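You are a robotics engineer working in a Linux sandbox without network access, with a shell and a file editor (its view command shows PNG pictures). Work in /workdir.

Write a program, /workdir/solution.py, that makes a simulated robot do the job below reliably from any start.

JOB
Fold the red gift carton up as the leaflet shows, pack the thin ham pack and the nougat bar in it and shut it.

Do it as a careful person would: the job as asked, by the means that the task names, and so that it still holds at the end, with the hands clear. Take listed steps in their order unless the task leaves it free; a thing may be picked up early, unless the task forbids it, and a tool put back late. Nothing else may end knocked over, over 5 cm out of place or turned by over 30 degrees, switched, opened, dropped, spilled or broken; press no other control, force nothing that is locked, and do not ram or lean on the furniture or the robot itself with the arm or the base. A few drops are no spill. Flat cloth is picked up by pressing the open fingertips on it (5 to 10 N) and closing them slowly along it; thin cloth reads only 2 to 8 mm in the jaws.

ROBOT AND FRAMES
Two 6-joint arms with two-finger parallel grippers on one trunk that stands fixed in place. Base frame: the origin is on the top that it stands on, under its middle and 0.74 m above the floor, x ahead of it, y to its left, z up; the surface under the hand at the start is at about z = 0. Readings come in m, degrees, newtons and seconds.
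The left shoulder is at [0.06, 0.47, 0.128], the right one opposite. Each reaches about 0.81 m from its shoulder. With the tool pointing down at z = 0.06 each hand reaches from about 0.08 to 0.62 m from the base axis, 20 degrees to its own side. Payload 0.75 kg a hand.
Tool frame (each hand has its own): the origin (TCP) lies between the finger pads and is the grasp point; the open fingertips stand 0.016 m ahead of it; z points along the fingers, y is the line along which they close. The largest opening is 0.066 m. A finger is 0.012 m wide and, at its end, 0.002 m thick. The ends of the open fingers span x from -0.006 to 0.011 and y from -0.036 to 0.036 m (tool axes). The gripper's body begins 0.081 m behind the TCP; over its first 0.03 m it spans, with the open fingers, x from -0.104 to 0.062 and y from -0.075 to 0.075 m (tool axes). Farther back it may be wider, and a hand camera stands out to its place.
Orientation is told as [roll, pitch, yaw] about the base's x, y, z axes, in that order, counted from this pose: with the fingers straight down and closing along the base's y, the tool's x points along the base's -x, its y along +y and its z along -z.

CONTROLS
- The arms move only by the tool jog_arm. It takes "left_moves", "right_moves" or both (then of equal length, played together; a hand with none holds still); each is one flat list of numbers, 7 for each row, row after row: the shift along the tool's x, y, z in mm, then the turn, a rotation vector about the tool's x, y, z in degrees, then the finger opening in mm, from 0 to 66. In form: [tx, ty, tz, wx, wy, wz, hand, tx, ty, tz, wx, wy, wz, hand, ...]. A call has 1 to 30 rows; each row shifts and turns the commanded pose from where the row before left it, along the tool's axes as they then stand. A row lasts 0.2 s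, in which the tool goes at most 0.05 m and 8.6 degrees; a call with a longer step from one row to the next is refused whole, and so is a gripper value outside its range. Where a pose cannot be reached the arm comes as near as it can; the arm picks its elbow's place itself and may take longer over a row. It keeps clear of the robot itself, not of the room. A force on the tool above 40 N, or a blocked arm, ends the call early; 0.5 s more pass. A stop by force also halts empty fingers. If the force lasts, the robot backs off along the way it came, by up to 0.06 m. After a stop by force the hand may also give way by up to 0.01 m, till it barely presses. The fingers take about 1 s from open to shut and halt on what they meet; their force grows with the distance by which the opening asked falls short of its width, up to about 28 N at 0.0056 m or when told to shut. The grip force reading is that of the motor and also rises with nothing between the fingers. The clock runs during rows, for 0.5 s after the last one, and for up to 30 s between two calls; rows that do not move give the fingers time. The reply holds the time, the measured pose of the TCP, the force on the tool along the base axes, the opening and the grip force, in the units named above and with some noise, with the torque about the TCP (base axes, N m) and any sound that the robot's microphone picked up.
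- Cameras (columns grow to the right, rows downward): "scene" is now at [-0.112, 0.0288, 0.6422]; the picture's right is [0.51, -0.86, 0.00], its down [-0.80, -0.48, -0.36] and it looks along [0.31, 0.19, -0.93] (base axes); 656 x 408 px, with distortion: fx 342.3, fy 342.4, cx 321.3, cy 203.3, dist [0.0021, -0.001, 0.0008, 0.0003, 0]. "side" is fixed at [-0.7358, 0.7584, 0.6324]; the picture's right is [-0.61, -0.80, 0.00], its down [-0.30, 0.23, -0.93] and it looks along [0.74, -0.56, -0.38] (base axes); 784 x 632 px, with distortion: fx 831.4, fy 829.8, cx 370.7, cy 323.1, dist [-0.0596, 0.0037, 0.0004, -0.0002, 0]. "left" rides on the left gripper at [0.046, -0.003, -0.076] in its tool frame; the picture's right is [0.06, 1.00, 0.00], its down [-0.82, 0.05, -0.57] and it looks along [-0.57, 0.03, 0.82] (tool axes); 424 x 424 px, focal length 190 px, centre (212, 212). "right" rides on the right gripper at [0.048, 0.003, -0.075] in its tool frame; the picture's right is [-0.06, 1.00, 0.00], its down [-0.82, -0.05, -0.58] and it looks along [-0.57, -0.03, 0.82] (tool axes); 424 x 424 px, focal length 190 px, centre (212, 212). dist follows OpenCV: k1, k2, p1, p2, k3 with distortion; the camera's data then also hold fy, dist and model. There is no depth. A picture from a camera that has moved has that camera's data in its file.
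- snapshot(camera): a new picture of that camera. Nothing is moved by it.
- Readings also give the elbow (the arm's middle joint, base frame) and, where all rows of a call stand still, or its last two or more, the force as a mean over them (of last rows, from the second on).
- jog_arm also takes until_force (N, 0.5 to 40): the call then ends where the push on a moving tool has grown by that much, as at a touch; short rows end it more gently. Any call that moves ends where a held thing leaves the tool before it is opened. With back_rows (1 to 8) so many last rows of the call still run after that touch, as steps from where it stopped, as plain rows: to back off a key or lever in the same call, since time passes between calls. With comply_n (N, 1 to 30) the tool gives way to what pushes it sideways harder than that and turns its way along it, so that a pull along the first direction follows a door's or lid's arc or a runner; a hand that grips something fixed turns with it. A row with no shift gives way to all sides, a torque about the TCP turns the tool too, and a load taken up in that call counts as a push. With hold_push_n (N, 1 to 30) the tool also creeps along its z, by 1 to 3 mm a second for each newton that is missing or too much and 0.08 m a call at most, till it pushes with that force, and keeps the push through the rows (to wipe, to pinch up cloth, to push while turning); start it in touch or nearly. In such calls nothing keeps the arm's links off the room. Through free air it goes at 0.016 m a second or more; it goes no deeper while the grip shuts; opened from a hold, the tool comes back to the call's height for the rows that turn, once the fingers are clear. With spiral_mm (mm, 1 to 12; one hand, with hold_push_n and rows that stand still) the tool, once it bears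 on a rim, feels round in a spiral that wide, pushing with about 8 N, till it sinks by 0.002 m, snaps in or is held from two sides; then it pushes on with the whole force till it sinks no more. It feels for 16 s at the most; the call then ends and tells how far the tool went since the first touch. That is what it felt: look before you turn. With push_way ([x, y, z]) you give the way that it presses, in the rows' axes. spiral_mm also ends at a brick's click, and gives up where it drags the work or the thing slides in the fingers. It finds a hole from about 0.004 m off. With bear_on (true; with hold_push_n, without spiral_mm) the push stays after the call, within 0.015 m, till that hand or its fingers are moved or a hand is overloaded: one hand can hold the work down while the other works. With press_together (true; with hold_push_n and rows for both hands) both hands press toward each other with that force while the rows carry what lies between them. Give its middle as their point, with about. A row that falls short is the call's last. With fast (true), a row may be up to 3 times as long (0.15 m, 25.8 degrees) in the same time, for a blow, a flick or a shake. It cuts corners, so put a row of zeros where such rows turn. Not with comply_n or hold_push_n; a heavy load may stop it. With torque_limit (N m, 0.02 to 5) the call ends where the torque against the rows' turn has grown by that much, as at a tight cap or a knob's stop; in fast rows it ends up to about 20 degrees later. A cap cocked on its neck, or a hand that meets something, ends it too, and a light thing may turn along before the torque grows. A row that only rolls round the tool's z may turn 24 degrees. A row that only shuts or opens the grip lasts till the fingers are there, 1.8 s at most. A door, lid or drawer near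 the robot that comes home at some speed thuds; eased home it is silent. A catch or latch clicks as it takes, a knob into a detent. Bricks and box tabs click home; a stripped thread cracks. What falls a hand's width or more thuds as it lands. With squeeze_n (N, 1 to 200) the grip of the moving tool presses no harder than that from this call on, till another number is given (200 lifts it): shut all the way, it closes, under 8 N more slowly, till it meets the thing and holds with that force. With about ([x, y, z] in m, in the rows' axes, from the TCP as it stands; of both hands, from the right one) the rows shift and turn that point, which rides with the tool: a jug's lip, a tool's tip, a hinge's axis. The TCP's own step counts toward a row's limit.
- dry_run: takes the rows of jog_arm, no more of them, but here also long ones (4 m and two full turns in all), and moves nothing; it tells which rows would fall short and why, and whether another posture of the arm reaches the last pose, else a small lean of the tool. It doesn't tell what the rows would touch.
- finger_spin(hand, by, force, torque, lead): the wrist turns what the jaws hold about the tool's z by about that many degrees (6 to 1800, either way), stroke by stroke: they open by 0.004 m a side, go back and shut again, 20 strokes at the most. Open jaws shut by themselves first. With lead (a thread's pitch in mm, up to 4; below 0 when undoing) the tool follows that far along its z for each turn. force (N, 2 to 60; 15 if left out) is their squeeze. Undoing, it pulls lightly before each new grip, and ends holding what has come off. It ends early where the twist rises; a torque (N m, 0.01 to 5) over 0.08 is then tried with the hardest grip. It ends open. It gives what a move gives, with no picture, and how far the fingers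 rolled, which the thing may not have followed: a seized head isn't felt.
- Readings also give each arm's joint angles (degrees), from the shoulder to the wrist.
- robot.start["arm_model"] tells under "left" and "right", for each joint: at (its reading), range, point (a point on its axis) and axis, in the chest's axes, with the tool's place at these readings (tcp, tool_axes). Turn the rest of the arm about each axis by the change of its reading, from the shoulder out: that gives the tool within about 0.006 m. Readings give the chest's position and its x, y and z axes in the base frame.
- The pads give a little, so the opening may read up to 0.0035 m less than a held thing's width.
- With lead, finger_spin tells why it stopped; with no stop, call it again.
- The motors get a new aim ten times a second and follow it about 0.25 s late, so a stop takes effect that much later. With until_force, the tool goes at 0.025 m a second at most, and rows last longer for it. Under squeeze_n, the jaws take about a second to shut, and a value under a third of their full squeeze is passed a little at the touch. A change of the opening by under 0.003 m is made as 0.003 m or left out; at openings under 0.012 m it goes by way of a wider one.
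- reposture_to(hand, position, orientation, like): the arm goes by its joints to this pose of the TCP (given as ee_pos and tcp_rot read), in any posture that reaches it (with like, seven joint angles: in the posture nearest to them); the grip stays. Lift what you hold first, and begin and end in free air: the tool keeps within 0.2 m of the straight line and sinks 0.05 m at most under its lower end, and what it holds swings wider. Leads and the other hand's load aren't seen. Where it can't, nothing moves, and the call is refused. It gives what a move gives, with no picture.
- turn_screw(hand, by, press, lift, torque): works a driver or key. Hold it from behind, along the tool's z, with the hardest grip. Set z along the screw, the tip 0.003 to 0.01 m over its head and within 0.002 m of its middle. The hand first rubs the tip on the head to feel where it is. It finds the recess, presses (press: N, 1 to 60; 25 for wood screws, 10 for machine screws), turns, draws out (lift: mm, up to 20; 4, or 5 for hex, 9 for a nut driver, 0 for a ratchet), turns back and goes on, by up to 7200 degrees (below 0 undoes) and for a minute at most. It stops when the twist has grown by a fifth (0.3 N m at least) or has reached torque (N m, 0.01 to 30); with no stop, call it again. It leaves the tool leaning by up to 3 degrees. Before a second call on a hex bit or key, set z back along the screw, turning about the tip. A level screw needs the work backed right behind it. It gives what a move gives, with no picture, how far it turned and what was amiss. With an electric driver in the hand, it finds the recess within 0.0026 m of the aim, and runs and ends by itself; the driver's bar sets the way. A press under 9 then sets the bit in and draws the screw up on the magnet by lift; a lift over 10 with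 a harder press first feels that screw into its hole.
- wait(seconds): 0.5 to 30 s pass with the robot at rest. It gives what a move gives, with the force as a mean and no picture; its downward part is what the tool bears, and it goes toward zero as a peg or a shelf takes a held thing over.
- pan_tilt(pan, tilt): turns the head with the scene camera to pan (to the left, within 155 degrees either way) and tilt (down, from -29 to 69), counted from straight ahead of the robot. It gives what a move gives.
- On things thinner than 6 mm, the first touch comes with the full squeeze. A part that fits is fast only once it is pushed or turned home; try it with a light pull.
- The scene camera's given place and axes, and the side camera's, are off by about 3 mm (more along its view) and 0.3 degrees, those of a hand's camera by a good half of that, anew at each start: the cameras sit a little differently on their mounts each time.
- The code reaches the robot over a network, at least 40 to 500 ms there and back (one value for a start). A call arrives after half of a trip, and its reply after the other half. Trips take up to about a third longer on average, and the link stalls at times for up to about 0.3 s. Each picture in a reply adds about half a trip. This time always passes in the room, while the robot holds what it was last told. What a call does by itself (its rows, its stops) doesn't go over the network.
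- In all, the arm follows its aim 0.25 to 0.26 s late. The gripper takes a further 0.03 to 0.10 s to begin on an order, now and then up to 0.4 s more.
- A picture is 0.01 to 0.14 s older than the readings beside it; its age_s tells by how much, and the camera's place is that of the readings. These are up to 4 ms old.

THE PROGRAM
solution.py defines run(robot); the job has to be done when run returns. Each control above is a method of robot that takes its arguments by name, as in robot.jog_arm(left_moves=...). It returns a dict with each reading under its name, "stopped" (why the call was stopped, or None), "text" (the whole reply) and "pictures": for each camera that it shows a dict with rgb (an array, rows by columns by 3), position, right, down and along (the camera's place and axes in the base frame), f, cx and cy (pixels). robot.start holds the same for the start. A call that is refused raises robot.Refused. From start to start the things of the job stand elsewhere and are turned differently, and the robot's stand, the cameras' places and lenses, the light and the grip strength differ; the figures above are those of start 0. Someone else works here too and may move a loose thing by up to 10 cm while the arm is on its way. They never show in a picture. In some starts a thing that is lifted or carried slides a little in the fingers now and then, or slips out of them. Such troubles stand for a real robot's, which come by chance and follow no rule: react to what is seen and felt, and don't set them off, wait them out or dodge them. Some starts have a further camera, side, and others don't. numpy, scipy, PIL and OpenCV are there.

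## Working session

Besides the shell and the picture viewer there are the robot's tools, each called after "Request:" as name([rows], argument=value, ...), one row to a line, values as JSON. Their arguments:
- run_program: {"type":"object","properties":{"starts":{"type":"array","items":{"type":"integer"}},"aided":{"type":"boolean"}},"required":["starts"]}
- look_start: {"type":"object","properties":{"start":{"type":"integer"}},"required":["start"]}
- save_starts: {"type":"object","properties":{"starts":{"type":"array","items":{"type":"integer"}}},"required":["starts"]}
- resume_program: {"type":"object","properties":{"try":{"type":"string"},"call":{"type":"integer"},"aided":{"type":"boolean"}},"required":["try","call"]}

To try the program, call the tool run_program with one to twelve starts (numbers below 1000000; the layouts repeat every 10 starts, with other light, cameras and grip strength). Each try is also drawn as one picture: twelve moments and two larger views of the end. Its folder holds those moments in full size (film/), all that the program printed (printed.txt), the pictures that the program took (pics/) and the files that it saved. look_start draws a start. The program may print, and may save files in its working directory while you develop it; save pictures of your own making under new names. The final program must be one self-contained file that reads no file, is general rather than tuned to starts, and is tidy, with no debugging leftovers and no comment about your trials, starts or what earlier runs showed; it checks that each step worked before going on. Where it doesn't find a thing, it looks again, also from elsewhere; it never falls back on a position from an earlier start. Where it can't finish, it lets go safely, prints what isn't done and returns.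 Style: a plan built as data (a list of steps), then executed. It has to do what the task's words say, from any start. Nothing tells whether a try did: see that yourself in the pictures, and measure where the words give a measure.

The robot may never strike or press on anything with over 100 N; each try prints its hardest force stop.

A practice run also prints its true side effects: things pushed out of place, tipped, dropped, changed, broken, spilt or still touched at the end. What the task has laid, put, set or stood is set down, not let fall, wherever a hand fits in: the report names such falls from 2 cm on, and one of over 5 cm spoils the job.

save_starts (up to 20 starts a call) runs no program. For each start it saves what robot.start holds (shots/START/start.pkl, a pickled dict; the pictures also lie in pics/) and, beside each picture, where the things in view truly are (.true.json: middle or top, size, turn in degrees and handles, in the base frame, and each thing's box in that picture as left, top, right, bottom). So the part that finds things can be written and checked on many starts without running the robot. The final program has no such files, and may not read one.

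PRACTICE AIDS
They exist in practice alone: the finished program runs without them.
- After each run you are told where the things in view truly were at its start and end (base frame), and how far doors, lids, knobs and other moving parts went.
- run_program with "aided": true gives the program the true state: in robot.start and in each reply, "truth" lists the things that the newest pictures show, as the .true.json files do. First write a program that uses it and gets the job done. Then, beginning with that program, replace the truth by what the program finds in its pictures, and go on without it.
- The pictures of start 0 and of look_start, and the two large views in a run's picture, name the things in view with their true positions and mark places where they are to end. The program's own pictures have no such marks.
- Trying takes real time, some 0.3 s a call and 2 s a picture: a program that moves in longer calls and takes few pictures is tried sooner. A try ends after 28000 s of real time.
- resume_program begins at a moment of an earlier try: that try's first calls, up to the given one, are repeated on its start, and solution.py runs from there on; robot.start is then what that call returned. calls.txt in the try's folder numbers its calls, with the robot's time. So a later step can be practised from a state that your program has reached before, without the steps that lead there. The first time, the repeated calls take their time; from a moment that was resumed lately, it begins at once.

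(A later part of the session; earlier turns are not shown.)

```bash
cd /workdir && cat src/d_table.py; cat lg.sh sm.sh dev.sh ln.sh; cat crop.py; cat lib.py
```

```text
# ---------------------------------------------------------------- handling the goods

GRIP_HEIGHT = 8.0
GENTLE, FIRM = 5, 200                   # the grip's squeeze
ALL_YAWS = range(0, 360, 10)
SPARE_PLACES = {LEFT: ((90, 255, 90), (280, 490, 90), (330, 560, 0), (40, 190, 90)),
                RIGHT: ((90, -255, 90), (30, -190, 90))}
GOODS_AREA = ((-60, -420, 0), (450, -420, 0), (500, 0, 0), (450, 420, 0), (450, 720, 0), (-60, 720, 0))
# Ways to take a thing that lies near an arm's base: lean, shift along the thing, and twist.
GRASPS = ((0, 0, 0), (20, 0, 0), (25, 20, 0), (30, 25, 15), (30, 25, -15), (35, 35, 25), (35, 35, -25))


def hand_for(place):
    return LEFT if place[1] > 0 else RIGHT


def goods_picture(cell, picture):
    """The picture with bare table where the carton is, and beyond where goods can lie."""
    picture, corners = copy(picture), np.array(GOODS_AREA, float)
    border = np.concatenate([np.linspace(a, b, 20) for a, b in zip(corners, np.roll(corners, -1, 0))])
    area = cv2.fillPoly(np.zeros(picture.card.shape, np.uint8), [picture.project(border).astype(np.int32)], 1)
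    hidden = cv2.dilate(silhouette(cell.shape, picture), np.ones((3, 3), np.uint8)) >= area
    picture.tones = np.where(hidden[..., None], np.median(picture.tones[picture.wood > 0], 0), picture.tones)
    return picture


def locate(cell, goods):
    """Look the table over for a thing."""
    for picture in cell.survey():
        score, place = goods.find(goods_picture(cell, picture), (200, 100, goods.size[2]), 520, ALL_YAWS, 4)
        if score > 0.58:
            cell.places[goods] = place
            return place
    raise Failed(f"the {goods.name} isn't seen")


def camera_side(hand, place):
    """The camera's side for jaws across a thing, with the gripper's long side away from the head's mast."""
    home = azimuth(SHOULDER[hand][:2] - place[:2])
    camera = home + wrap(2 * (place[2] - home)) / 2
    return camera + 180 * (np.linalg.norm(on_table((*place[:2], camera), (-100, 0, 0))) < 85)


def grasp_for(cell, hand, place, attempt):
    """The spot on the table, the tool's axes and their lean with which the hand has room to take a thing."""
    camera = camera_side(hand, place)
    margin = on_table((0, 0, azimuth(SHOULDER[hand] - place)), (6, 0, 0))
    cell.move(hand, To((*place[:2], 100), aim(camera), free=True))
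    for lean, shift, twist in GRASPS[attempt // 2:]:
        spot, axes = on_table((*place[:2], camera), (-shift, 0, 0))[:2], aim(camera + twist) @ turn(y=lean)
        if cell.has_room(hand, margin + (*spot, 0), axes):
            return spot, axes, turn(y=lean)
    raise Failed(f"the {hand} hand has no room at {place[:2].round()}")


def look_down_at(cell, hand, goods):
    """Where the hand's camera shows a thing, near where it was last seen."""
    picture = goods_picture(cell, cell.picture(hand))
    _, place = goods.find(picture, (*cell.places[goods][:2], goods.size[2]), 60, ALL_YAWS, 4)
    score, place = goods.find(picture, (*place[:2], goods.size[2]), 8, place[2] + np.arange(-8, 9, 2), 1)
    if score < 0.55:
        raise Failed(f"the {goods.name} isn't where it was")
    cell.places[goods] = place
    return place


def pick(cell, goods, attempt):
    """Take a thing up from where it was last seen. Gives the hand that has it, and that hand's lean."""
    place = cell.places[goods]
    hand = hand_for(place)
    cell.use_frame()
    cell.move(hand, To((*place[:2], 100), aim(camera_side(hand, place)), OPEN, free=True), To(seconds=0.4))
    place = look_down_at(cell, hand, goods)
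    spot, axes, lean = grasp_for(cell, hand, place, attempt)
    cell.move(hand, To((*spot, 70), axes, free=True), To((*spot, 28)), To(seconds=0.4))
    if max(apart(look_down_at(cell, hand, goods), place)) > 8:
        raise Failed(f"the {goods.name} has been moved")
    cell.move(hand, To((*spot, GRIP_HEIGHT), speed=60))
    cell.move(hand, To(gap=0, seconds=2), squeeze_n=GENTLE)
    check_grip(cell, hand, goods)
    cell.move(hand, To((*spot, 40), speed=80), carrying=True)
    return hand, lean


def check_grip(cell, hand, goods):
    if abs(cell.width(hand) - goods.size[1]) > 6:
        raise Failed(f"the {goods.name} isn't in the hand")


def let_go_of(cell, hand):
    cell.arms[hand].gap = min(OPEN, cell.width(hand) + 7)
    cell.move(hand, To(seconds=0.8), squeeze_n=FIRM)


def room_round(cell, place):
    """How far a thing at `place` is from the blank's way to the work place and from the hands at work."""
    start = place_of(cell.shape)
    outline = on_table(start, np.pad(np.concatenate(list(RIMS.values()))[:, 0], ((0, 0), (0, 1))))[:, :2]
    swept = outline + np.linspace(0, 1, 8)[:, None, None] * (TURNING_PLACE - on_table(start, PIVOT))[:2]
    to_hands = max(150 - place[0], abs(place[1]) - 400) + 30
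    return min(np.linalg.norm(swept - place[:2], axis=-1).min() - 40,
               np.linalg.norm(TURNING_PLACE[:2] - place[:2]) - 260, to_hands)


def put_aside(cell, attempt, goods):
    """Move a thing out of the way of the work, if it lies in it."""
    cell.look()
    place = locate(cell, goods)
    if room_round(cell, place) > 45:
        return
    picture = goods_picture(cell, cell.picture(SCENE))

    def merit(spot):
        bare = picture.from_above(picture.wood, (*spot[:2], 0), spot[2], (65, 35), 5).mean()
        return min(room_round(cell, spot), 50) + 200 * min(bare, 0.9)

    spot = np.array(max(SPARE_PLACES[hand_for(place)], key=merit), float)
    if apart(spot, place)[0] < 25:
        return
    hand, lean = pick(cell, goods, attempt)
    cell.move(hand, To((*spot[:2], 40), aim(camera_side(hand, spot)) @ lean, free=True), carrying=True)
    cell.move(hand, To((*spot[:2], GRIP_HEIGHT - 1), speed=50), carrying=True)
    check_grip(cell, hand, goods)
    let_go_of(cell, hand)
    cell.move(hand, To((*spot[:2], 30), speed=80))
    cell.park(hand)
    if apart(locate(cell, goods), spot)[0] > 50:
        raise Failed(f"the {goods.name} isn't where it was put")


# ---------------------------------------------------------------- sliding the blank to the work place

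SLACK = (0, 0, 0)
TURNING_PLACE = np.array([310.0, 0.0, 0.0])
PIVOT = np.array([0.0, 25.0, 0.0])
DRAG_FORCE, TABLE_FRICTION = 7, 0.45
SLIP = 1.2              # the fingertips go farther than the card


def touch_down(cell, hand, point, force, toward):
    """Set the shut fingertips on something flat, with the hand leaning toward an azimuth."""
    axes = aim(azimuth(SHOULDER[hand] - point), 15, toward)
    cell.move(hand, To((*point[:2], 45), axes, 0, free=True), To(point + (0, 0, 10)), To(point + (0, 0, 1), speed=40),
              To(push=(0, 0, -force), seconds=0.4))


def drag(cell, hand, start, end):
    """With the fingertips on the card, take it along, feeling its height anew at each stage."""
    for point in np.linspace(start, end, int(np.linalg.norm(end - start) / 60) + 2)[1:]:
        tip, _ = cell.pose(hand)
        push = on_table((0, 0, azimuth(point - tip)), (TABLE_FRICTION * DRAG_FORCE, 0, -DRAG_FORCE))
        cell.move(hand, To(tip, push=push), To((*point[:2], tip[2]), speed=45))


def lift_off(cell, hand):
    cell.move(hand, To(push=SLACK), To(cell.pose(hand)[0] + (0, 0, 30), speed=80))
    cell.park(hand)


def draw_blank(cell, pivot, goal):
    hand, way = hand_for(pivot + goal), goal - pivot
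    touch_down(cell, hand, pivot + (0, 0, CARD), DRAG_FORCE, azimuth(SHOULDER[hand] - pivot))
    drag(cell, hand, pivot, goal + way * min(SLIP - 1, 20 / np.linalg.norm(way)))
    lift_off(cell, hand)
    cell.shape = flat_blank(place_of(cell.shape) + way)


def turn_blank(cell, goal, angle):
    """Push an end flap sideways by its edge. The blank then turns about a point on its other half."""
    place, sense = place_of(cell.shape), np.sign(angle)

    def turned(side, point, angle):
        centre = on_table(place, (-side * 100, 35, 0))
        return centre + turn(z=angle) @ (on_table(place, point) - centre)

    def path_for(side):
        steps = (-3 * sense, *np.linspace(0, angle, int(abs(angle) / 8) + 2))
        return np.array([turned(side, (side * 165, -side * sense * 44, 0), step) for step in steps])

    def drawback(option):
        """A fingertip that is pushed straight away from its shoulder digs into the table."""
        hand, side = option
        path = path_for(side)
        reach = np.linalg.norm((path - SHOULDER[hand])[:, :2], axis=1)
        outward = np.diff(reach) / np.linalg.norm(np.diff(path, axis=0), axis=1)
        return (np.linalg.norm(turned(side, PIVOT, angle) - goal) + 400 * max(0, outward.max() - 0.5)
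                + 3 * max(0, reach.max() - 580) + 3 * max(0, 160 - path[:, 0].min()))

    hand, side = min(((hand, side) for hand in SIDE for side in (-1, 1)), key=drawback)
    path = path_for(side)
    touch_down(cell, hand, path[0], 3, azimuth(path[-1] - path[0]))
    height = (0, 0, cell.pose(hand)[0][2])
    cell.move(hand, *(To(point + height, push=on_table((0, 0, azimuth(point - before)), (2, 0, -2)), speed=45)
                      for before, point in zip(path, path[1:])))
    lift_off(cell, hand)
    cell.shape = flat_blank((*turned(side, (0, 0, 0), angle)[:2], place[2] + angle))


def slide_blank(cell, attempt):
    """Draw and turn the blank with the fingertips to where both hands can work on it."""
    for _ in range(16):
        place = place_of(cell.look())
        pivot, angle = on_table(place, PIVOT), wrap(WORK_PLACE[2] - place[2])
        goal = TURNING_PLACE if abs(angle) > 25 else on_table(WORK_PLACE, PIVOT)
        cell.use_frame()
        if np.linalg.norm(goal - pivot) > (55 if abs(angle) > 2.5 else 12):
            draw_blank(cell, pivot, goal)
        elif abs(angle) > 2.5:
            turn_blank(cell, goal, angle / np.ceil(abs(angle) / 30))
        else:
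            return
    raise Failed("the blank doesn't come to the work place")
#!/bin/bash
# ./lg.sh RUN FROM [TO] [mv] : log of steps FROM..TO, compact
d=$(ls -d /workdir/runs/$1* | head -1); to=${3:-$2}
awk -v a=$2 -v b=$to -v mv=${4:-0} '/^[0-9]+ /{s=$1} s>=a&&s<=b&&(mv||$1!~/^mv/)' $d/log.txt | sed -E 's/^ +//; s/\[ +/[/g; s/ +\]/]/g; s/ +/ /g; s/(look|mv)\[([0-9]+)\.[0-9] c([0-9]+)\]/\1 c\3/; s/<[a-z_]+:[0-9]+//; s/([0-9])\. /\1 /g; s/([0-9])\.\]/\1]/g; s/^mv //; s/; the commanded.*//' | cut -c1-${W:-170}
#!/bin/bash
# compact summary of runs: ./sm.sh 046 047
for r in "$@"; do for d in /workdir/runs/$r*; do echo "== ${d##*/}"; grep -E "^Attempt|^DONE|^NOT DONE|^CRASH|^STOP|Error|^The |FAILED|!!" $d/log.txt | grep -v "heard: click *$" | cut -c1-${W:-170}; done; done
#!/bin/bash
# ./dev.sh ["stop=5,watch=(7,)"] [RUN:STEP ...] : build solution.py with the dev aids (and resume states)
cd /workdir; cat src/*.py dv.py > solution.py; echo "CFG.update($1)" >> solution.py
[ -f extra.py ] && cat extra.py >> solution.py
shift
[ -n "$1" ] && python - "$@" <<'PY'
import sys,glob,pickle,base64
S=[]
for a in sys.argv[1:]:
    run,step=a.split(':'); d=glob.glob(f'runs/{run}')or glob.glob(f'runs/{run}*'); assert len(d)==1,d
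    name,calls,blob=pickle.load(open(d[0]+'/states.pkl','rb'))[int(step)]
    S.append((pickle.loads(blob)['reading']['time_s'],name,calls,base64.b64encode(blob))); print('resume',d[0][5:],'call',calls,name,S[-1][0])
open('solution.py','a').write(f"CFG.update(states={S!r})\n")
PY
python -c "compile(open('solution.py').read(),'s','exec')"
#!/bin/bash
# show line(s) of solution.py
for n in "$@"; do sed -n "${n}p" /workdir/solution.py; done
import cv2,sys,numpy as np,glob,json
"python crop.py run cam cols scale [first last]  -> v/m.png : crops round the carton"
run=sys.argv[1]; cam=sys.argv[2]; cols=int(sys.argv[3]); sc=float(sys.argv[4])
fs=sorted(glob.glob(f'runs/{run}*/pics/*_{cam}.png'),key=lambda f:int(f.split('/')[-1].split('_')[0]))
sel=sys.argv[5:]
if len(sel)==2 and int(sel[1])>int(sel[0]): fs=fs[int(sel[0]):int(sel[1])]
elif sel: fs=[fs[int(i)] for i in sel]
ims=[]
for f in fs:
    im=cv2.imread(f); j=json.load(open(f[:-4]+'.json'))
    if cam in('scene','side'):
        p=np.array([.315,0,.05])-j['position']; z=p@j['along']; u=j['cx']+j['f']*(p@j['right'])/z; v=j['cy']+j['f']*(p@j['down'])/z; w=int(j['f']*.2/z); h=int(w*.68)
        im=cv2.getRectSubPix(im,(2*w,2*h),(u,v))
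    im=cv2.resize(im,None,fx=sc,fy=sc,interpolation=cv2.INTER_CUBIC); cv2.putText(im,f.split('/')[-1],(4,14),0,.45,(0,255,255),1); ims.append(im)
h=max(i.shape[0] for i in ims); w=max(i.shape[1] for i in ims); M=np.zeros(((len(ims)+cols-1)//cols*h,cols*w,3),np.uint8)
for k,i in enumerate(ims): M[k//cols*h:k//cols*h+i.shape[0],k%cols*w:k%cols*w+i.shape[1]]=i
cv2.imwrite('v/m.png',M); print(M.shape,len(fs))
import pickle,json,sys,time,glob,os
for f_ in sorted(glob.glob('/workdir/src/[ab]_*.py')): exec(compile(open(f_).read(),f_,'exec'))
np.set_printoptions(precision=1,suppress=True,linewidth=200)
def shot(n):
    T={}
    for c in ('scene','left','right','side'):
        try:
            for t in json.load(open(f'/workdir/shots/{n}/pics/000_{c}.true.json'))['things']: T[t['name']]=t
        except FileNotFoundError: pass
    return pickle.load(open(f'/workdir/shots/{n}/start.pkl','rb')),T
def tplace(t): return np.array([t['centre'][0]*1000,t['centre'][1]*1000,t['yaw']])
def diff(a,b): d=a-b; d[2]=wrap(d[2]); return d
def overlay(shape,pic,zoom=3,half=None):
    p=corrected(pic,shape); im=cv2.resize(np.clip(pic.raw[...,::-1],0,255).astype(np.uint8),None,fx=zoom,fy=zoom,interpolation=cv2.INTER_CUBIC)
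    ch,nm,ed,_=find_edges(shape,pic,2); P=p.project(np.concatenate(faces(shape,p,RIMS))[:,0])
    for f in faces(shape,p,{n:np.array(v[3]) for n,v in PANELS.items()}): cv2.polylines(im,[((p.project(f)+.5)*zoom*8-4).astype(np.int32)],True,(255,200,0),1,cv2.LINE_AA,3)
    for e in ed: cv2.circle(im,tuple(((e+.5)*zoom).astype(int)),1,(0,255,0),-1)
    if half: c=(p.project(np.array([shape['x'],shape['y'],50.]))+.5)*zoom; im=cv2.getRectSubPix(im,(2*half[0],2*half[1]),tuple(c))
    return im
def tile(ims,cols,f='/workdir/v/m.png'):
    h=max(i.shape[0] for i in ims); w=max(i.shape[1] for i in ims); M=np.zeros(((len(ims)+cols-1)//cols*h,cols*w,3),np.uint8)
    for k,i in enumerate(ims): M[k//cols*h:k//cols*h+i.shape[0],k%cols*w:k%cols*w+i.shape[1]]=i
    cv2.imwrite(f,M)
def load(run):
    P=pickle.load(open(f'/workdir/runs/{run}/pics.pkl','rb')); fs=sorted(glob.glob(f'/workdir/runs/{run}/pics/*.png'),key=lambda f:int(f.split('/')[-1].split('_')[0]))
    fs=[f for f in fs if not f.split('/')[-1].startswith('000')]; off=len(fs)-max(p['n'] for p in P)
    for p in P: p['file']=fs[p['n']-1]; assert p['cam'] in p['file'],(p['n'],p['file'])
    return P
def data(f,mod=None):
    j=json.load(open(f[:-4]+'.json')); j['rgb']=cv2.imread(f)[...,::-1]
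    if mod is not None: j['rgb']=np.clip(j['rgb']*np.array(mod),0,255).astype(np.uint8)
    return j
_G={}
def pic(p,mod=None):
    k=(os.path.dirname(p['file']),p['cam'],mod)
    if k not in _G: _G[k]=colour_gains(data(f'{k[0]}/000_{k[1]}.png',mod))
    q=Picture(data(p['file'],mod),_G[k]); q.position,q.axes=p['position'],p['axes']; return q
```

```bash
cd /workdir && for s in 44 45 40; do echo == $s; W=170 ./lg.sh 060_start$s 7 12 | head -60; done
```

```text
== 44
7 raise the front wall [556.3 c191 cpu15]
look c197 raise_front_wall:1193 err[-4 5.5 0.9] n178/0.94 ~B:10 F=20 moved[2 -0.1 0]
look c203 check_fold:1143 err[-3.9 4.3 1.1] n240/0.90 ~B:11 ~F:81 F=85 Lfe=-9 Lo=0 Rfe=-9 Ro=0
8 raise the back wall [593.2 c203 cpu15]
look c206 hold:1123 err[-3 3.7 1.3] n231/0.94 tilt=11
look c209 hold:1136 err[-3 3.7 1.2] n237/0.93 ~B:11 moved[0.1 2 0]
look c224 check_fold:1143 err[-3.1 5 0.9] n259/0.91 ~B:80 ~lid:11 B=81 lid=10 Lt=2
9 fold the right back ear in [659.1 c224 cpu16]
look c227 hold:1123 err[-3.1 4.8 1] n227/0.91 ~B:80 ~lid:11 
look c230 hold:1136 err[-4.3 4.4 0.8] n225/0.92 ~B:81 ~lid:10 moved[3 0.9 0]
look c237 check_fold:1143 err[-3.3 4.6 0.8] n234/0.92 ~B:80 ~lid:8 ~Rbe:90 Rbe=91
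10 fold the right front ear in [690.8 c237 cpu16]
look c238 hold:1136 err[-3.4 4.6 0.9] n233/0.92 ~B:81 ~lid:8 
look c245 check_fold:1143 err[-3.4 4.9 0.9] n229/0.94 ~B:80 ~lid:8 ~Rfe:89 F=82 Rfe=91
11 lift the right end flap [708.6 c245 cpu17]
look c246 hold:1136 err[-3.3 4.9 0.9] n229/0.94 ~B:81 ~lid:7 
look c253 check_fold:1143 err[-3.6 5 1] n233/0.94 ~B:81 ~lid:7 ~Rt:19 B=80 Ri=23
12 close the right end [727.4 c253 cpu17]
look c256 hold:1123 err[-3.7 5.3 1] n260/0.91 ~B:80 ~lid:8 
look c259 hold:1136 err[-4 4.7 0.3] n219/0.87 ~B:80 ~lid:7 moved[2.1 1.9 1]
Attempt 1 to close the right end failed: the right end hasn't clicked home.
look c282 hold:1123 err[-3.1 5 0.8] n234/0.90 ~B:78 ~lid:5 B=76 lid=8 Ro=51 Rt=33 Ri=72
look c285 hold:1136 err[-3.4 5.2 1] n193/0.85 ~B:79 ~lid:4 moved[2 0.9 0]
look c301 check_fold:1143 err[-3.5 5.2 1.2] n200/0.85 ~B:76 ~lid:6 ~Ro:46 F=84 Rbe=88
Attempt 2 to close the right end failed: the right outer wall stands at 46 degrees.
look c308 hold:1123 err[-3.4 5 1] n217/0.89 ~B:75 ~lid:7 B=75
look c311 hold:1136 err[-3.7 4.8 1.2] n183/0.87 ~B:76 ~lid:5 
look c327 check_fold:1143 err[-3.8 5.1 1.2] n186/0.83 ~B:76 ~lid:6 ~Ro:47 Rbe=92
Attempt 3 to close the right end failed: the right outer wall stands at 47 degrees.
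look c334 hold:1123 err[-3.7 5.1 1.1] n216/0.89 ~B:75 ~lid:7 
look c337 hold:1136 err[-3.3 5.3 0.6] n181/0.85 ~B:77 ~lid:5 moved[2.1 1.9 1]
look c353 check_fold:1143 err[-4 6.1 0.8] n204/0.84 ~B:77 ~lid:5 ~Ro:46 Rt=34
Attempt 4 to close the right end failed: the right outer wall stands at 46 degrees.
look c360 hold:1123 err[-3 6 0.6] n215/0.88 ~B:75 ~lid:7 
look c363 hold:1136 err[-3.9 5.6 0.7] n183/0.87 ~B:77 ~lid:3 moved[3.1 1.8 0]
look c379 check_fold:1143 err[-3.7 5.8 1.3] n183/0.87 ~B:78 ~Ro:46 Rbe=91
Attempt 5 to close the right end failed: the right outer wall stands at 46 degrees.
NOT DONE from close the right end
== 45
7 raise the front wall [454.3 c179 cpu16]
look c185 raise_front_wall:1193 err[2.4 2.4 -0.9] n171/0.88 ~B:11 F=24
look c191 check_fold:1143 err[3 1.6 -0.8] n285/0.90 ~B:13 ~F:60 F=86 Lfe=-12 Lo=0 Rfe=-12 Ro=0
8 raise the back wall [490.9 c191 cpu17]
look c194 hold:1123 err[3 1.9 -0.6] n223/0.90 tilt=11
look c197 hold:1136 err[2.7 2 -0.7] n232/0.91 ~B:12 
look c212 check_fold:1143 err[2.7 2.2 -1.1] n248/0.89 ~B:80 ~lid:11 B=81 lid=11 moved[3.1 0.8 0]
9 fold the right back ear in [555.8 c212 cpu17]
look c215 hold:1123 err[2.6 2.3 -1.1] n223/0.90 ~B:81 ~lid:10 
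look c218 hold:1136 err[2.8 1.8 -1] n223/0.90 ~B:81 ~lid:10 moved[1.1 1.9 0]
look c225 check_fold:1143 err[3.1 2 -1.1] n229/0.90 ~B:78 ~lid:6 ~Rbe:88 B=75 Rbe=87
10 fold the right front ear in [586.2 c225 cpu18]
look c226 hold:1136 err[3.3 2 -1.1] n230/0.91 ~B:78 ~lid:6 
look c233 check_fold:1143 err[3.4 2.5 -0.2] n228/0.93 ~B:78 ~lid:6 ~Rfe:89 F=84 Rfe=92
11 lift the right end flap [604.0 c233 cpu18]
look c234 hold:1136 err[3.3 2.5 -0.2] n230/0.93 ~B:78 ~lid:6 
look c241 check_fold:1143 err[2.4 2.8 -0.2] n230/0.93 ~B:78 ~lid:6 ~Rt:16 Ri=21
12 close the right end [622.3 c241 cpu18]
look c244 hold:1123 err[3.2 2.4 -0.3] n257/0.91 ~B:77 ~lid:7 
look c247 hold:1136 err[3.2 2.2 -1.1] n217/0.87 ~B:78 ~lid:6 moved[1.1 1.9 1]
Attempt 1 to close the right end failed: the right end hasn't clicked home.
look c270 hold:1123 err[3.3 3.4 -0.1] n229/0.89 ~B:77 ~lid:7 Ro=52 Rt=33 Ri=69
look c273 hold:1136 err[3.9 3.3 -0.5] n193/0.84 ~B:79 ~lid:4 moved[2.1 0.8 0]
look c289 check_fold:1143 err[3.7 3.2 -0.4] n182/0.82 ~B:75 ~lid:9 ~Ro:47 
Attempt 2 to close the right end failed: the right outer wall stands at 47 degrees.
look c296 hold:1123 err[2.8 3.3 -0.6] n212/0.88 ~B:75 ~lid:9 
look c299 hold:1136 err[3.1 3.2 -0.3] n178/0.83 ~B:76 ~lid:7 moved[1.2 1.9 0]
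look c315 check_fold:1143 err[3.7 2.7 -0.6] n189/0.83 ~B:74 ~lid:8 ~Ro:47 B=73 Rt=34 Ri=71 moved[0.2 2 1]
Attempt 3 to close the right end failed: the right outer wall stands at 47 degrees.
look c322 hold:1123 err[3.4 3.1 -0.7] n218/0.87 ~B:74 ~lid:9 
look c325 hold:1136 err[3.2 2.4 -0.2] n170/0.82 ~B:77 
look c341 check_fold:1143 err[3.6 2.3 -0.4] n189/0.85 ~B:74 ~lid:7 ~Ro:47 
Attempt 4 to close the right end failed: the right outer wall stands at 47 degrees.
look c348 hold:1123 err[3.1 2.7 -0.3] n207/0.88 ~B:73 ~lid:9 
look c351 hold:1136 err[2.6 1.8 -0.4] n190/0.87 ~B:76 ~lid:4 moved[2.1 0.8 0]
look c367 check_fold:1143 err[3 2.2 -0.3] n180/0.85 ~B:76 ~lid:4 ~Ro:47 
Attempt 5 to close the right end failed: the right outer wall stands at 47 degrees.
NOT DONE from close the right end
== 40
7 raise the front wall [424.6 c151 cpu15]
look c157 raise_front_wall:1193 err[-1.9 -1 0.4] n180/0.95 ~B:10 F=20
look c164 check_fold:1143 err[-1.9 -1.2 0.6] n250/0.94 ~B:10 ~F:82 F=85 Lfe=-7 Lo=0 Rfe=-7 Ro=0
8 raise the back wall [465.2 c164 cpu16]
look c167 hold:1123 err[-1.7 -1.8 0.6] n232/0.96 tilt=11
look c170 hold:1136 err[-1.4 -2.2 0.6] n237/0.96 ~B:11 moved[2 1 0]
look c185 check_fold:1143 err[-2 -1.3 0.3] n264/0.93 ~B:81 ~lid:10 B=81 lid=10 moved[2 -1 0]
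9 fold the right back ear in [535.0 c185 cpu16]
look c188 hold:1123 err[-1.5 -1.6 0.3] n232/0.94 ~B:81 ~lid:10 
look c191 hold:1136 err[-2.4 -1.3 0.3] n229/0.94 ~B:81 ~lid:10 
look c198 check_fold:1143 err[-2.4 -1.1 0.3] n238/0.94 ~B:82 ~lid:9 ~Rbe:89 Rbe=90
10 fold the right front ear in [568.6 c198 cpu17]
look c199 hold:1136 err[-2.5 -1.1 0.2] n240/0.94 ~B:82 ~lid:8 
look c206 check_fold:1143 err[-2.3 -1.9 0.3] n234/0.96 ~B:82 ~lid:8 ~Rfe:89 F=82 Rfe=90 moved[1 2 0]
11 lift the right end flap [588.5 c206 cpu17]
look c207 hold:1136 err[-2.3 -1.9 0.4] n236/0.96 ~B:81 ~lid:9 
look c214 check_fold:1143 err[-2.6 -1.6 0.4] n236/0.97 ~B:83 ~lid:7 ~Rt:18 Rt=16 Ri=4
12 close the right end [608.9 c214 cpu17]
look c217 hold:1123 err[-1.9 -0.8 0.3] n267/0.94 ~B:82 ~lid:7 
look c220 hold:1136 err[-1.9 -1.5 0.3] n223/0.87 ~B:81 ~lid:8 
!! 670.4 jog_arm close_end:1307 heard: click 
look c238 check_fold:1143 err[-2.9 -0.6 1.2] n175/0.83 ~B:89 ~lid:9 ~Ro:88 F=88 B=88 Ro=90 Rt=95 Ri=84
```

```bash
cd /workdir && for s in 44 45 40; do echo == $s; W=150 ./lg.sh 060_start$s 12 12 1 | grep -v "hold\|release\|rest" | head -24; done; for s in 32 40 41 44 45 46 47 48 52 55 63 69; do echo -n "$s: "; W=200 ./lg.sh 060_start$s 8 11 | grep -o " [BF]=[0-9]*\| R[itbf]e\?=[0-9]*" | tr -d '\n'; echo; done
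```

```text
== 44
12 close the right end [727.4 c253 cpu17]
c260 close_end:1287 r to[165 0 20] e[-0.3 -0.9 -1.6] F[1 -2 -0] w51.0 |H e[-1 2 3] F24
c261 close_end:1289 r to[54 -1 94] e[-0.9 2 -0.8] F[5 -1 -0] w29.8 |H e[-1 2 3] F25
c262 close_end:1291 r to[45 0 58] e[-3.2 1.5 2.7] F[-4 2 1] w0.0 |H e[-1 2 3] F26
c263 close_end:1293 r to[73 2 51] e[-4.4 1.4 1.7] F[-3 3 1] w61.9 |H e[-1 2 3] F26
c264 close_end:1296 r to[66 1 45] e[-1 2.6 0.7] F[4 -2 1] w49.8 |H e[-1 2 3] F26
c265 close_end:1297 r to[75 0 13] e[4.4 6 -1.5] F[5 1 5] w29.6 |H e[-1 2 3] F27
c266 make_up:333 r to[75 0 13] e[3.3 3.4 -2.7] F[5 0 4] w29.6 |H e[-1 2 3] F27
c267 close_end:1300 r to[82 -0 16] e[0.6 1.1 -4.1] F[0 -0 -4] w8.8 |H e[-1 2 3] F27
c268 close_end:1301 r to[82 -0 16] e[0.6 0.9 -3.7] F[0 1 -5] w9.0 |H e[-1 2 3] F27
c269 close_end:1302 r to[82 -0 7] e[1.2 2.4 -2.8] F[4 -1 18] w9.2 |H e[-1 2 3] F26
c270 close_end:1304 r to[82 -0 7] e[2.3 3.1 -2.5] F[2 -0 2] w27.7 |H e[-1 2 3] F26
c271 close_end:1305 r to[130 -50 100] e[-3.6 2 -0.8] F[-3 2 -1] w27.7 |H e[-1 2 3] F27
c273 close_end:1307 r to[74 -5 59] e[-2.2 -0.7 1.7] F[1 -1 23] w0.0 |H e[-1 2 3] F25
c274 close_end:1309 r to[130 -40 100] e[-3.5 0.3 -0.6] F[-2 2 -2] w0.0 |H e[-1 2 3] F27
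Attempt 1 to close the right end failed: the right end hasn't clicked home.
c276 withdraw:1513 r to[200 -45 115] e[-2.7 0.2 -0.7] F[-1 2 -1] w65.9 |H e[-1 2 3] F26
c277 withdraw:1515 r to[242 -45 164] e[-3.7 0.7 0.3] F[0 -0 -3] w65.9 |H e[-1 2 3] F26
c278 park:764 r to[340 10 190] e[-3.4 -0.1 0.5] F[1 -3 -2] w65.9 |H e[-1 1 3] F26
c280 park:764 l to[340 10 190] e[-1.5 0.7 -1.1] F[0 -1 -1] w0.0 
c287 close_end:1283 r to[62 -2 57] e[-0.8 1.3 -1.6] F[4 -3 0] w63.2 |H e[-2 2 5] F26
c288 close_end:1296 r to[66 1 45] e[-0.2 1.3 -0.2] F[5 -3 1] w49.3 |H e[-2 2 5] F26
c289 close_end:1297 r to[75 0 13] e[-1.3 -1.8 -6.1] F[0 1 1] w29.4 |H e[-2 2 5] F26
c290 make_up:333 r to[75 0 13] e[1.4 -2.9 -6.8] F[-0 0 -1] w29.6 |H e[-2 2 5] F25
== 45
12 close the right end [622.3 c241 cpu18]
c248 close_end:1287 r to[165 -0 20] e[-0.4 2.3 0.2] F[4 -1 0] w50.9 |H e[-1 1 3] F27
c249 close_end:1289 r to[54 -1 94] e[0.7 2.8 2] F[3 -3 1] w31.5 |H e[-1 1 3] F27
c250 close_end:1291 r to[45 -0 58] e[-2.2 5.3 5] F[-5 3 1] w0.0 |H e[-1 1 3] F27
c251 close_end:1293 r to[73 2 51] e[-1.9 3.6 4.4] F[-4 2 -1] w61.9 |H e[-1 1 3] F29
c252 close_end:1296 r to[66 1 45] e[-1.5 4.7 4.1] F[5 -3 3] w49.8 |H e[-1 1 3] F27
c253 close_end:1297 r to[75 0 13] e[1.5 3.4 1.1] F[-1 1 2] w22.8 |H e[-1 1 3] F29
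c254 make_up:333 r to[75 0 13] e[-1.3 0.9 -0.3] F[-1 2 3] w28.9 |H e[-1 1 3] F27
c255 close_end:1300 r to[82 0 16] e[0.7 0.5 -2.9] F[-3 2 -6] w8.4 |H e[-1 1 3] F28
c256 close_end:1301 r to[82 0 16] e[0.4 0.5 -2.4] F[-3 1 -6] w8.7 |H e[-1 1 3] F27
c257 close_end:1302 r to[82 -0 7] e[0.2 0.4 -0.1] F[1 -1 20] w8.7 |H e[-1 1 3] F28
c258 close_end:1304 r to[82 -0 7] e[-1.2 0.8 -0.1] F[1 -1 1] w27.7 |H e[-1 1 3] F28
c259 close_end:1305 r to[130 -50 100] e[0.1 3.8 2.2] F[-2 2 0] w27.7 |H e[-1 1 3] F28
c261 close_end:1307 r to[74 -5 59] e[-0.2 0.8 1.5] F[1 -2 21] w0.0 |H e[-1 1 3] F27
c262 close_end:1309 r to[130 -40 100] e[-2.1 6.3 -1.1] F[-3 3 -2] w0.0 |H e[-1 1 3] F28
Attempt 1 to close the right end failed: the right end hasn't clicked home.
c264 withdraw:1513 r to[200 -45 115] e[0.5 2.6 0.9] F[-2 3 -1] w66.1 |H e[-1 1 3] F27
c265 withdraw:1515 r to[246 -42 164] e[1.6 4.5 2.6] F[-0 -0 -2] w66.1 |H e[-1 1 3] F27
c266 park:764 r to[340 10 190] e[-1.1 3 0.6] F[1 -1 -2] w66.1 |H e[-1 1 3] F27
c268 park:764 l to[340 10 190] e[-0.8 -2 -0.4] F[-1 -0 -1] w0.0 
c275 close_end:1283 r to[62 -2 57] e[0.6 3.5 1.3] F[4 -2 0] w63.1 |H e[-1 1 3] F24
c276 close_end:1296 r to[66 1 45] e[0.7 3.4 1.6] F[3 -3 0] w49.0 |H e[-1 1 3] F25
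c277 close_end:1297 r to[75 0 13] e[-1.4 1.3 0.4] F[1 0 3] w27.0 |H e[-1 1 3] F24
c278 make_up:333 r to[75 0 13] e[-0.6 -1.2 -2.8] F[1 -1 1] w30.0 |H e[-1 1 3] F25
== 40
12 close the right end [608.9 c214 cpu17]
c221 close_end:1287 r to[165 -0 20] e[1.4 -0.4 0.8] F[3 -3 1] w51.0 |H e[-1 1 2] F25
c222 close_end:1289 r to[54 -1 94] e[2.5 0.7 1.2] F[4 -2 -1] w31.3 |H e[-1 1 2] F26
c223 close_end:1291 r to[45 -0 58] e[-0.2 -0.5 3.7] F[-4 3 1] w0.0 |H e[-1 1 2] F26
c224 close_end:1293 r to[73 2 51] e[0.8 -0.8 3.8] F[-3 2 0] w62.2 |H e[-1 1 2] F26
c225 close_end:1296 r to[66 1 45] e[1.2 0.2 2.9] F[4 -2 2] w49.0 |H e[-1 1 2] F26
c226 close_end:1297 r to[75 0 13] e[4.6 3.5 1] F[4 -0 5] w28.9 |H e[-1 1 2] F26
c227 make_up:333 r to[75 0 13] e[2.4 1.2 -0.5] F[5 1 4] w28.9 |H e[-1 1 2] F29
c228 close_end:1300 r to[82 0 16] e[0.1 0.1 -0.5] F[-5 2 -6] w8.8 |H e[-1 1 2] F24
c229 close_end:1301 r to[82 0 16] e[-0.1 -0.4 0.4] F[-3 1 -5] w9.2 |H e[-1 1 2] F25
c230 close_end:1302 r to[82 -0 7] e[0.5 -0.3 4.7] F[3 -1 21] w9.2 |H e[-1 1 2] F26
c231 close_end:1304 r to[82 -0 7] e[2.9 0.5 1.5] F[1 1 3] w27.9 |H e[-1 1 2] F26
c232 close_end:1305 r to[130 -50 100] e[1.2 0.5 2] F[-3 2 -1] w27.9 |H e[-1 1 2] F26
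!! 670.4 jog_arm close_end:1307 heard: click 
c234 close_end:1307 r to[74 -5 59] e[1.1 -4.5 0.3] F[-1 -0 22] w0.0 |H e[-1 1 2] F25
c235 close_end:1309 r to[130 -40 100] e[0.2 -0.4 -0] F[-2 2 -2] w0.0 |H e[-1 1 2] F27
look c238 check_fold:1143 err[-2.9 -0.6 1.2] n175/0.83 ~B:89 ~lid:9 ~Ro:88 F=88 B=88 Ro=90 Rt=95 Ri=84
32:  B=81 Rbe=90 F=81 Rfe=92 Rt=3 Ri=19
40:  B=81 Rbe=90 F=82 Rfe=90 Rt=16 Ri=4
41:  B=81 Rbe=91 F=82 Rfe=89 Rt=8 Ri=14
44:  B=81 Rbe=91 F=82 Rfe=91 B=80 Ri=23
45:  B=81 B=75 Rbe=87 F=84 Rfe=92 Ri=21
46:  B=81 Rbe=91 F=82 Rfe=91 Rt=14 Ri=19
47:  B=81 Rbe=90 F=82 Rfe=90 Rt=2 Ri=8 Rt=5 Ri=11
48:  B=81 Rbe=88 F=82 Rfe=92 Rt=4 Ri=20
52:  B=81 Rbe=89 F=82 Rfe=90 Rt=5 Ri=16
55:  B=81 B=78 Rbe=92 F=85 Rfe=88 Rt=2 Ri=19
63:  B=81 Rbe=88 F=81 Rfe=88 Rt=9 Ri=12
69:  B=81 Rbe=89 F=83 Rfe=90 Rt=4 Ri=19
```

```bash
cd /workdir && for s in 55 69 46 63 40; do echo == $s; W=170 ./lg.sh 060_start$s 20 23 | grep -v "^find" | head -40; done
```

```text
== 55
20 fold the tuck flap [887.5 c337 cpu21]
look c340 hold:1123 err[3.9 2.6 -1] n163/0.92 ~B:88 ~lid:-8 
look c343 hold:1136 err[3.2 2.8 -0.9] n140/0.94 ~B:89 ~lid:-9 moved[2.1 0.9 0]
look c351 check_fold:1143 err[4 3.3 -1] n145/0.86 ~B:89 ~lid:-40 lid=-41 tuck=93
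look c353 check_fold:1143 err[4.1 3.2 -0.9] n140/0.84 ~B:89 ~lid:-41 ~tuck:54 
21 pack the ham [922.9 c353 cpu22]
look c357 pack:1411 err[3 3.3 -1.3] n171/0.83 ~B:88 ~lid:-39 tuck=52
look c368 pack:1421 err[3.3 3.3 -1.2] n162/0.79 ~B:88 ~lid:-40 
22 pack the nougat [974.0 c376 cpu24]
look c379 pack:1411 err[4.2 2.6 -1.1] n176/0.81 ~B:88 ~lid:-40 moved[-1.9 1.1 0]
look c390 pack:1421 err[3.8 2.4 -0.9] n174/0.83 ~B:88 ~lid:-40 
23 shut the lid [1011.7 c398 cpu26]
look c401 hold:1123 err[3.8 2.7 -0.9] n178/0.85 ~B:88 ~lid:-40 
look c404 hold:1136 err[3.7 3.3 -0.6] n176/0.89 ~B:89 ~lid:-38 moved[-3.1 -1.8 -1]
look c421 check_fold:1143 err[1 3.8 -0.8] n135/0.88 ~B:92 ~lid:45 B=92 lid=45 moved[-0.4 -45 -28]
Attempt 1 to shut the lid failed: the lid stands at 45 degrees.
look c430 hold:1123 err[0.9 3.8 -0.8] n138/0.89 ~B:92 ~lid:45 
look c433 hold:1136 err[1.1 3.8 -1] n140/0.89 ~B:91 ~lid:46 Lw=98
look c450 check_fold:1143 err[0.7 3.8 -0.8] n130/0.93 ~B:92 ~lid:92 lid=52 tuck=42 Lw=93 moved[2.3 2.2 2]
DONE 1163.8 {'B': 92, 'Lo': 90, 'Ro': 90, 'F': 90, 'Lfe': 91, 'Rfe': 90, 'lid': 52, 'Lt': 94, 'Rbe': 90, 'Rt': 94, 'Ri': 86, 'tuck': 42, 'Lbe': 90, 'Li': 84, 'Lw': 93, 'R
== 69
20 fold the tuck flap [976.7 c364 cpu22]
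look c367 hold:1123 err[6.7 4.6 -1] n172/0.95 ~B:87 ~lid:-8 
look c370 hold:1136 err[6.6 4.4 -0.8] n150/0.96 ~B:88 ~lid:-9 moved[0.1 2 0]
look c378 check_fold:1143 err[6.2 4.8 -0.8] n162/0.93 ~B:88 ~lid:-39 lid=-41 tuck=93
look c380 check_fold:1143 err[6.2 4.8 -0.7] n159/0.92 ~B:88 ~lid:-39 ~tuck:54 
21 pack the ham [1010.6 c380 cpu22]
look c384 pack:1411 err[6.4 4.7 -1] n178/0.84 ~B:88 ~lid:-38 tuck=52
look c396 pack:1421 err[6.4 4.7 -1] n179/0.84 ~B:88 ~lid:-39 
22 pack the nougat [1065.6 c405 cpu24]
look c408 pack:1411 err[5.7 4.8 -0.7] n175/0.85 ~B:88 ~lid:-38 
look c419 pack:1421 err[5.8 4.8 -0.6] n178/0.82 ~B:88 ~lid:-38 
23 shut the lid [1102.2 c427 cpu27]
look c430 hold:1123 err[5.8 4.8 -0.7] n184/0.86 ~B:88 ~lid:-39 
look c433 hold:1136 err[4.6 6.8 0.4] n196/0.92 ~B:87 ~lid:-38 tilt=2
look c450 check_fold:1143 err[4.6 5.6 -0.7] n133/0.98 ~B:91 ~lid:92 F=91 B=92 lid=52 tuck=42 Rw=89 moved[0.3 6 -2]
DONE 1174.2 {'B': 92, 'Lo': 90, 'Ro': 90, 'F': 91, 'Lfe': 90, 'Rfe': 90, 'lid': 52, 'Rbe': 89, 'Rt': 95, 'Ri': 84, 'tuck': 42, 'Lbe': 90, 'Lt': 94, 'Li': 85, 'Lw': 95, 'R
== 46
20 fold the tuck flap [875.1 c341 cpu21]
look c344 hold:1123 err[1.3 4.9 -0.8] n177/0.94 ~B:89 ~lid:-10 
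look c347 hold:1136 err[1.7 5.2 -0.5] n159/0.96 ~B:89 ~lid:-9 
look c355 check_fold:1143 err[2.1 4.7 -0.3] n176/0.96 ~B:88 ~lid:-41 lid=-42 tuck=94 moved[1.1 1.9 0]
look c357 check_fold:1143 err[2.1 4.7 -0.4] n180/0.95 ~B:88 ~lid:-40 ~tuck:57 
21 pack the ham [909.5 c357 cpu22]
look c361 pack:1411 err[1.4 4.8 -0.6] n205/0.92 ~B:88 ~lid:-40 
dry left hand would fall short: row 1 (row 1: the arm would meet the robot's body; short by 0.048 m and 0.0 degrees; no clear posture reaches the last pose from here; it 
look c373 pack:1421 err[1.3 4.9 -0.6] n196/0.89 ~B:87 ~lid:-39 
Attempt 1 to pack the ham failed: the ham pack isn't seen in the middle of the carton.
look c389 pack:1411 err[1.1 5.3 -0.3] n217/0.96 ~B:87 ~lid:-38 lid=-40 tuck=53 moved[8.6 -7.5 -2]
22 pack the nougat [990.5 c395 cpu24]
look c398 pack:1411 err[1.3 5.1 -0.2] n206/0.90 ~B:88 ~lid:-38 
look c409 pack:1421 err[1.1 5.2 -0.3] n218/0.93 ~B:88 ~lid:-37 
23 shut the lid [1026.5 c417 cpu27]
look c420 hold:1123 err[1.2 5.2 -0.2] n213/0.93 ~B:88 ~lid:-38 
look c423 hold:1136 err[0.9 5 0] n217/0.96 ~B:88 ~lid:-36 Lt=96 Li=84
!! 1061.0 jog_arm release:1107 stopped in row 6 (right hand): the held thing left the tool
look c443 check_fold:1143 err[5.3 73.3 -179.4] n97/0.63 ~B:87 ~lid:88 B=90 lid=-4 tuck=73 Rt=93 Rw=75 moved[8 -58.1 -8]
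DONE 1101.6 {'B': 90, 'Lo': 90, 'Ro': 90, 'F': 90, 'Lfe': 89, 'Rfe': 89, 'lid': -4, 'Lt': 96, 'Rbe': 89, 'Rt': 93, 'Ri': 84, 'tuck': 73, 'Lbe': 89, 'Li': 84, 'Lw': 92, 'R
== 63
20 fold the tuck flap [975.6 c333 cpu20]
look c336 hold:1123 err[0.6 -3.1 -0.1] n171/0.96 ~B:87 ~lid:-9 
look c339 hold:1136 err[0 -3.5 -0] n147/0.95 ~B:88 ~lid:-9 moved[1.1 1.9 0]
look c347 check_fold:1143 err[0.2 -3.3 0.1] n158/0.95 ~B:89 ~lid:-39 lid=-40 tuck=91 Rw=91
look c349 check_fold:1143 err[0.2 -3.3 0.1] n157/0.95 ~B:89 ~lid:-39 ~tuck:53 
21 pack the ham [1013.3 c349 cpu21]
look c353 pack:1411 err[0.5 -3.4 -0] n177/0.85 ~B:88 ~lid:-38 tuck=52
dry left hand would fall short: row 1 (row 1: the arm would meet the robot's body; short by 0.023 m and 0.0 degrees; no clear posture reaches the last pose from here; it 
look c365 pack:1421 err[0.4 -3.5 -0.1] n176/0.83 ~B:88 ~lid:-38 
22 pack the nougat [1079.1 c374 cpu23]
look c377 pack:1411 err[0.1 -3.2 -0.8] n173/0.82 ~B:87 ~lid:-37 lid=-39 moved[1.8 -3.1 -1]
look c388 pack:1421 err[0.3 -3.3 -0.8] n172/0.84 ~B:87 ~lid:-37 
23 shut the lid [1122.1 c396 cpu26]
look c399 hold:1123 err[0.3 -3.3 -0.6] n179/0.86 ~B:87 ~lid:-37 
look c402 hold:1136 err[0.5 -3.8 -0.7] n196/0.96 ~B:88 ~lid:-37 
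look c419 check_fold:1143 err[-0.1 -3 0.2] n136/0.94 ~B:91 ~lid:92 B=92 lid=92 tuck=88 Li=86 Rt=93 Ri=86 moved[3 0.8 0]
DONE 1201.8 {'B': 92, 'Lo': 90, 'Ro': 90, 'F': 90, 'Lfe': 89, 'Rfe': 90, 'lid': 92, 'Rbe': 90, 'Rt': 93, 'Ri': 86, 'tuck': 88, 'Lbe': 91, 'Lt': 95, 'Li': 86, 'Lw': 93, 'R
== 40
20 fold the tuck flap [929.6 c331 cpu22]
look c334 hold:1123 err[-2.4 -0.7 0.7] n181/0.94 ~B:89 ~lid:-10 
look c337 hold:1136 err[-2 -0.7 0.7] n148/0.96 ~B:88 ~lid:-10 
look c345 check_fold:1143 err[-1.7 -0.5 0.6] n169/0.96 ~B:88 ~lid:-42 lid=-42 tuck=93
look c347 check_fold:1143 err[-1.8 -0.2 0.5] n168/0.98 ~B:88 ~lid:-41 ~tuck:56 
21 pack the ham [966.9 c347 cpu23]
look c351 pack:1411 err[-1.3 -0.4 0.5] n183/0.89 ~B:87 ~lid:-38 tuck=53
look c362 pack:1421 err[-1.7 -0.3 0.2] n196/0.94 ~B:87 ~lid:-38 
22 pack the nougat [1023.9 c370 cpu25]
look c373 pack:1411 err[-2.3 -0.3 0] n190/0.90 ~B:87 ~lid:-39 
look c384 pack:1421 err[-2.2 -0.3 -0.1] n196/0.92 ~B:86 ~lid:-38 
23 shut the lid [1065.9 c392 cpu27]
look c395 hold:1123 err[-2.3 -0.2 0] n186/0.89 ~B:87 ~lid:-38 
look c398 hold:1136 err[-1.7 -0 -0.1] n203/0.98 ~B:87 ~lid:-39 Lfe=90
look c415 check_fold:1143 err[-2.7 -0.7 0.6] n121/0.91 ~B:91 ~lid:92 B=92 lid=92 tuck=88 Rt=93 Ri=86 moved[1.9 -3 -2]
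DONE 1144.0 {'B': 92, 'Lo': 90, 'Ro': 90, 'F': 90, 'Lfe': 90, 'Rfe': 90, 'lid': 92, 'Rbe': 90, 'Rt': 93, 'Ri': 86, 'tuck': 88, 'Lbe': 90, 'Lt': 95, 'Li': 84, 'Lw': 92, 'R
```

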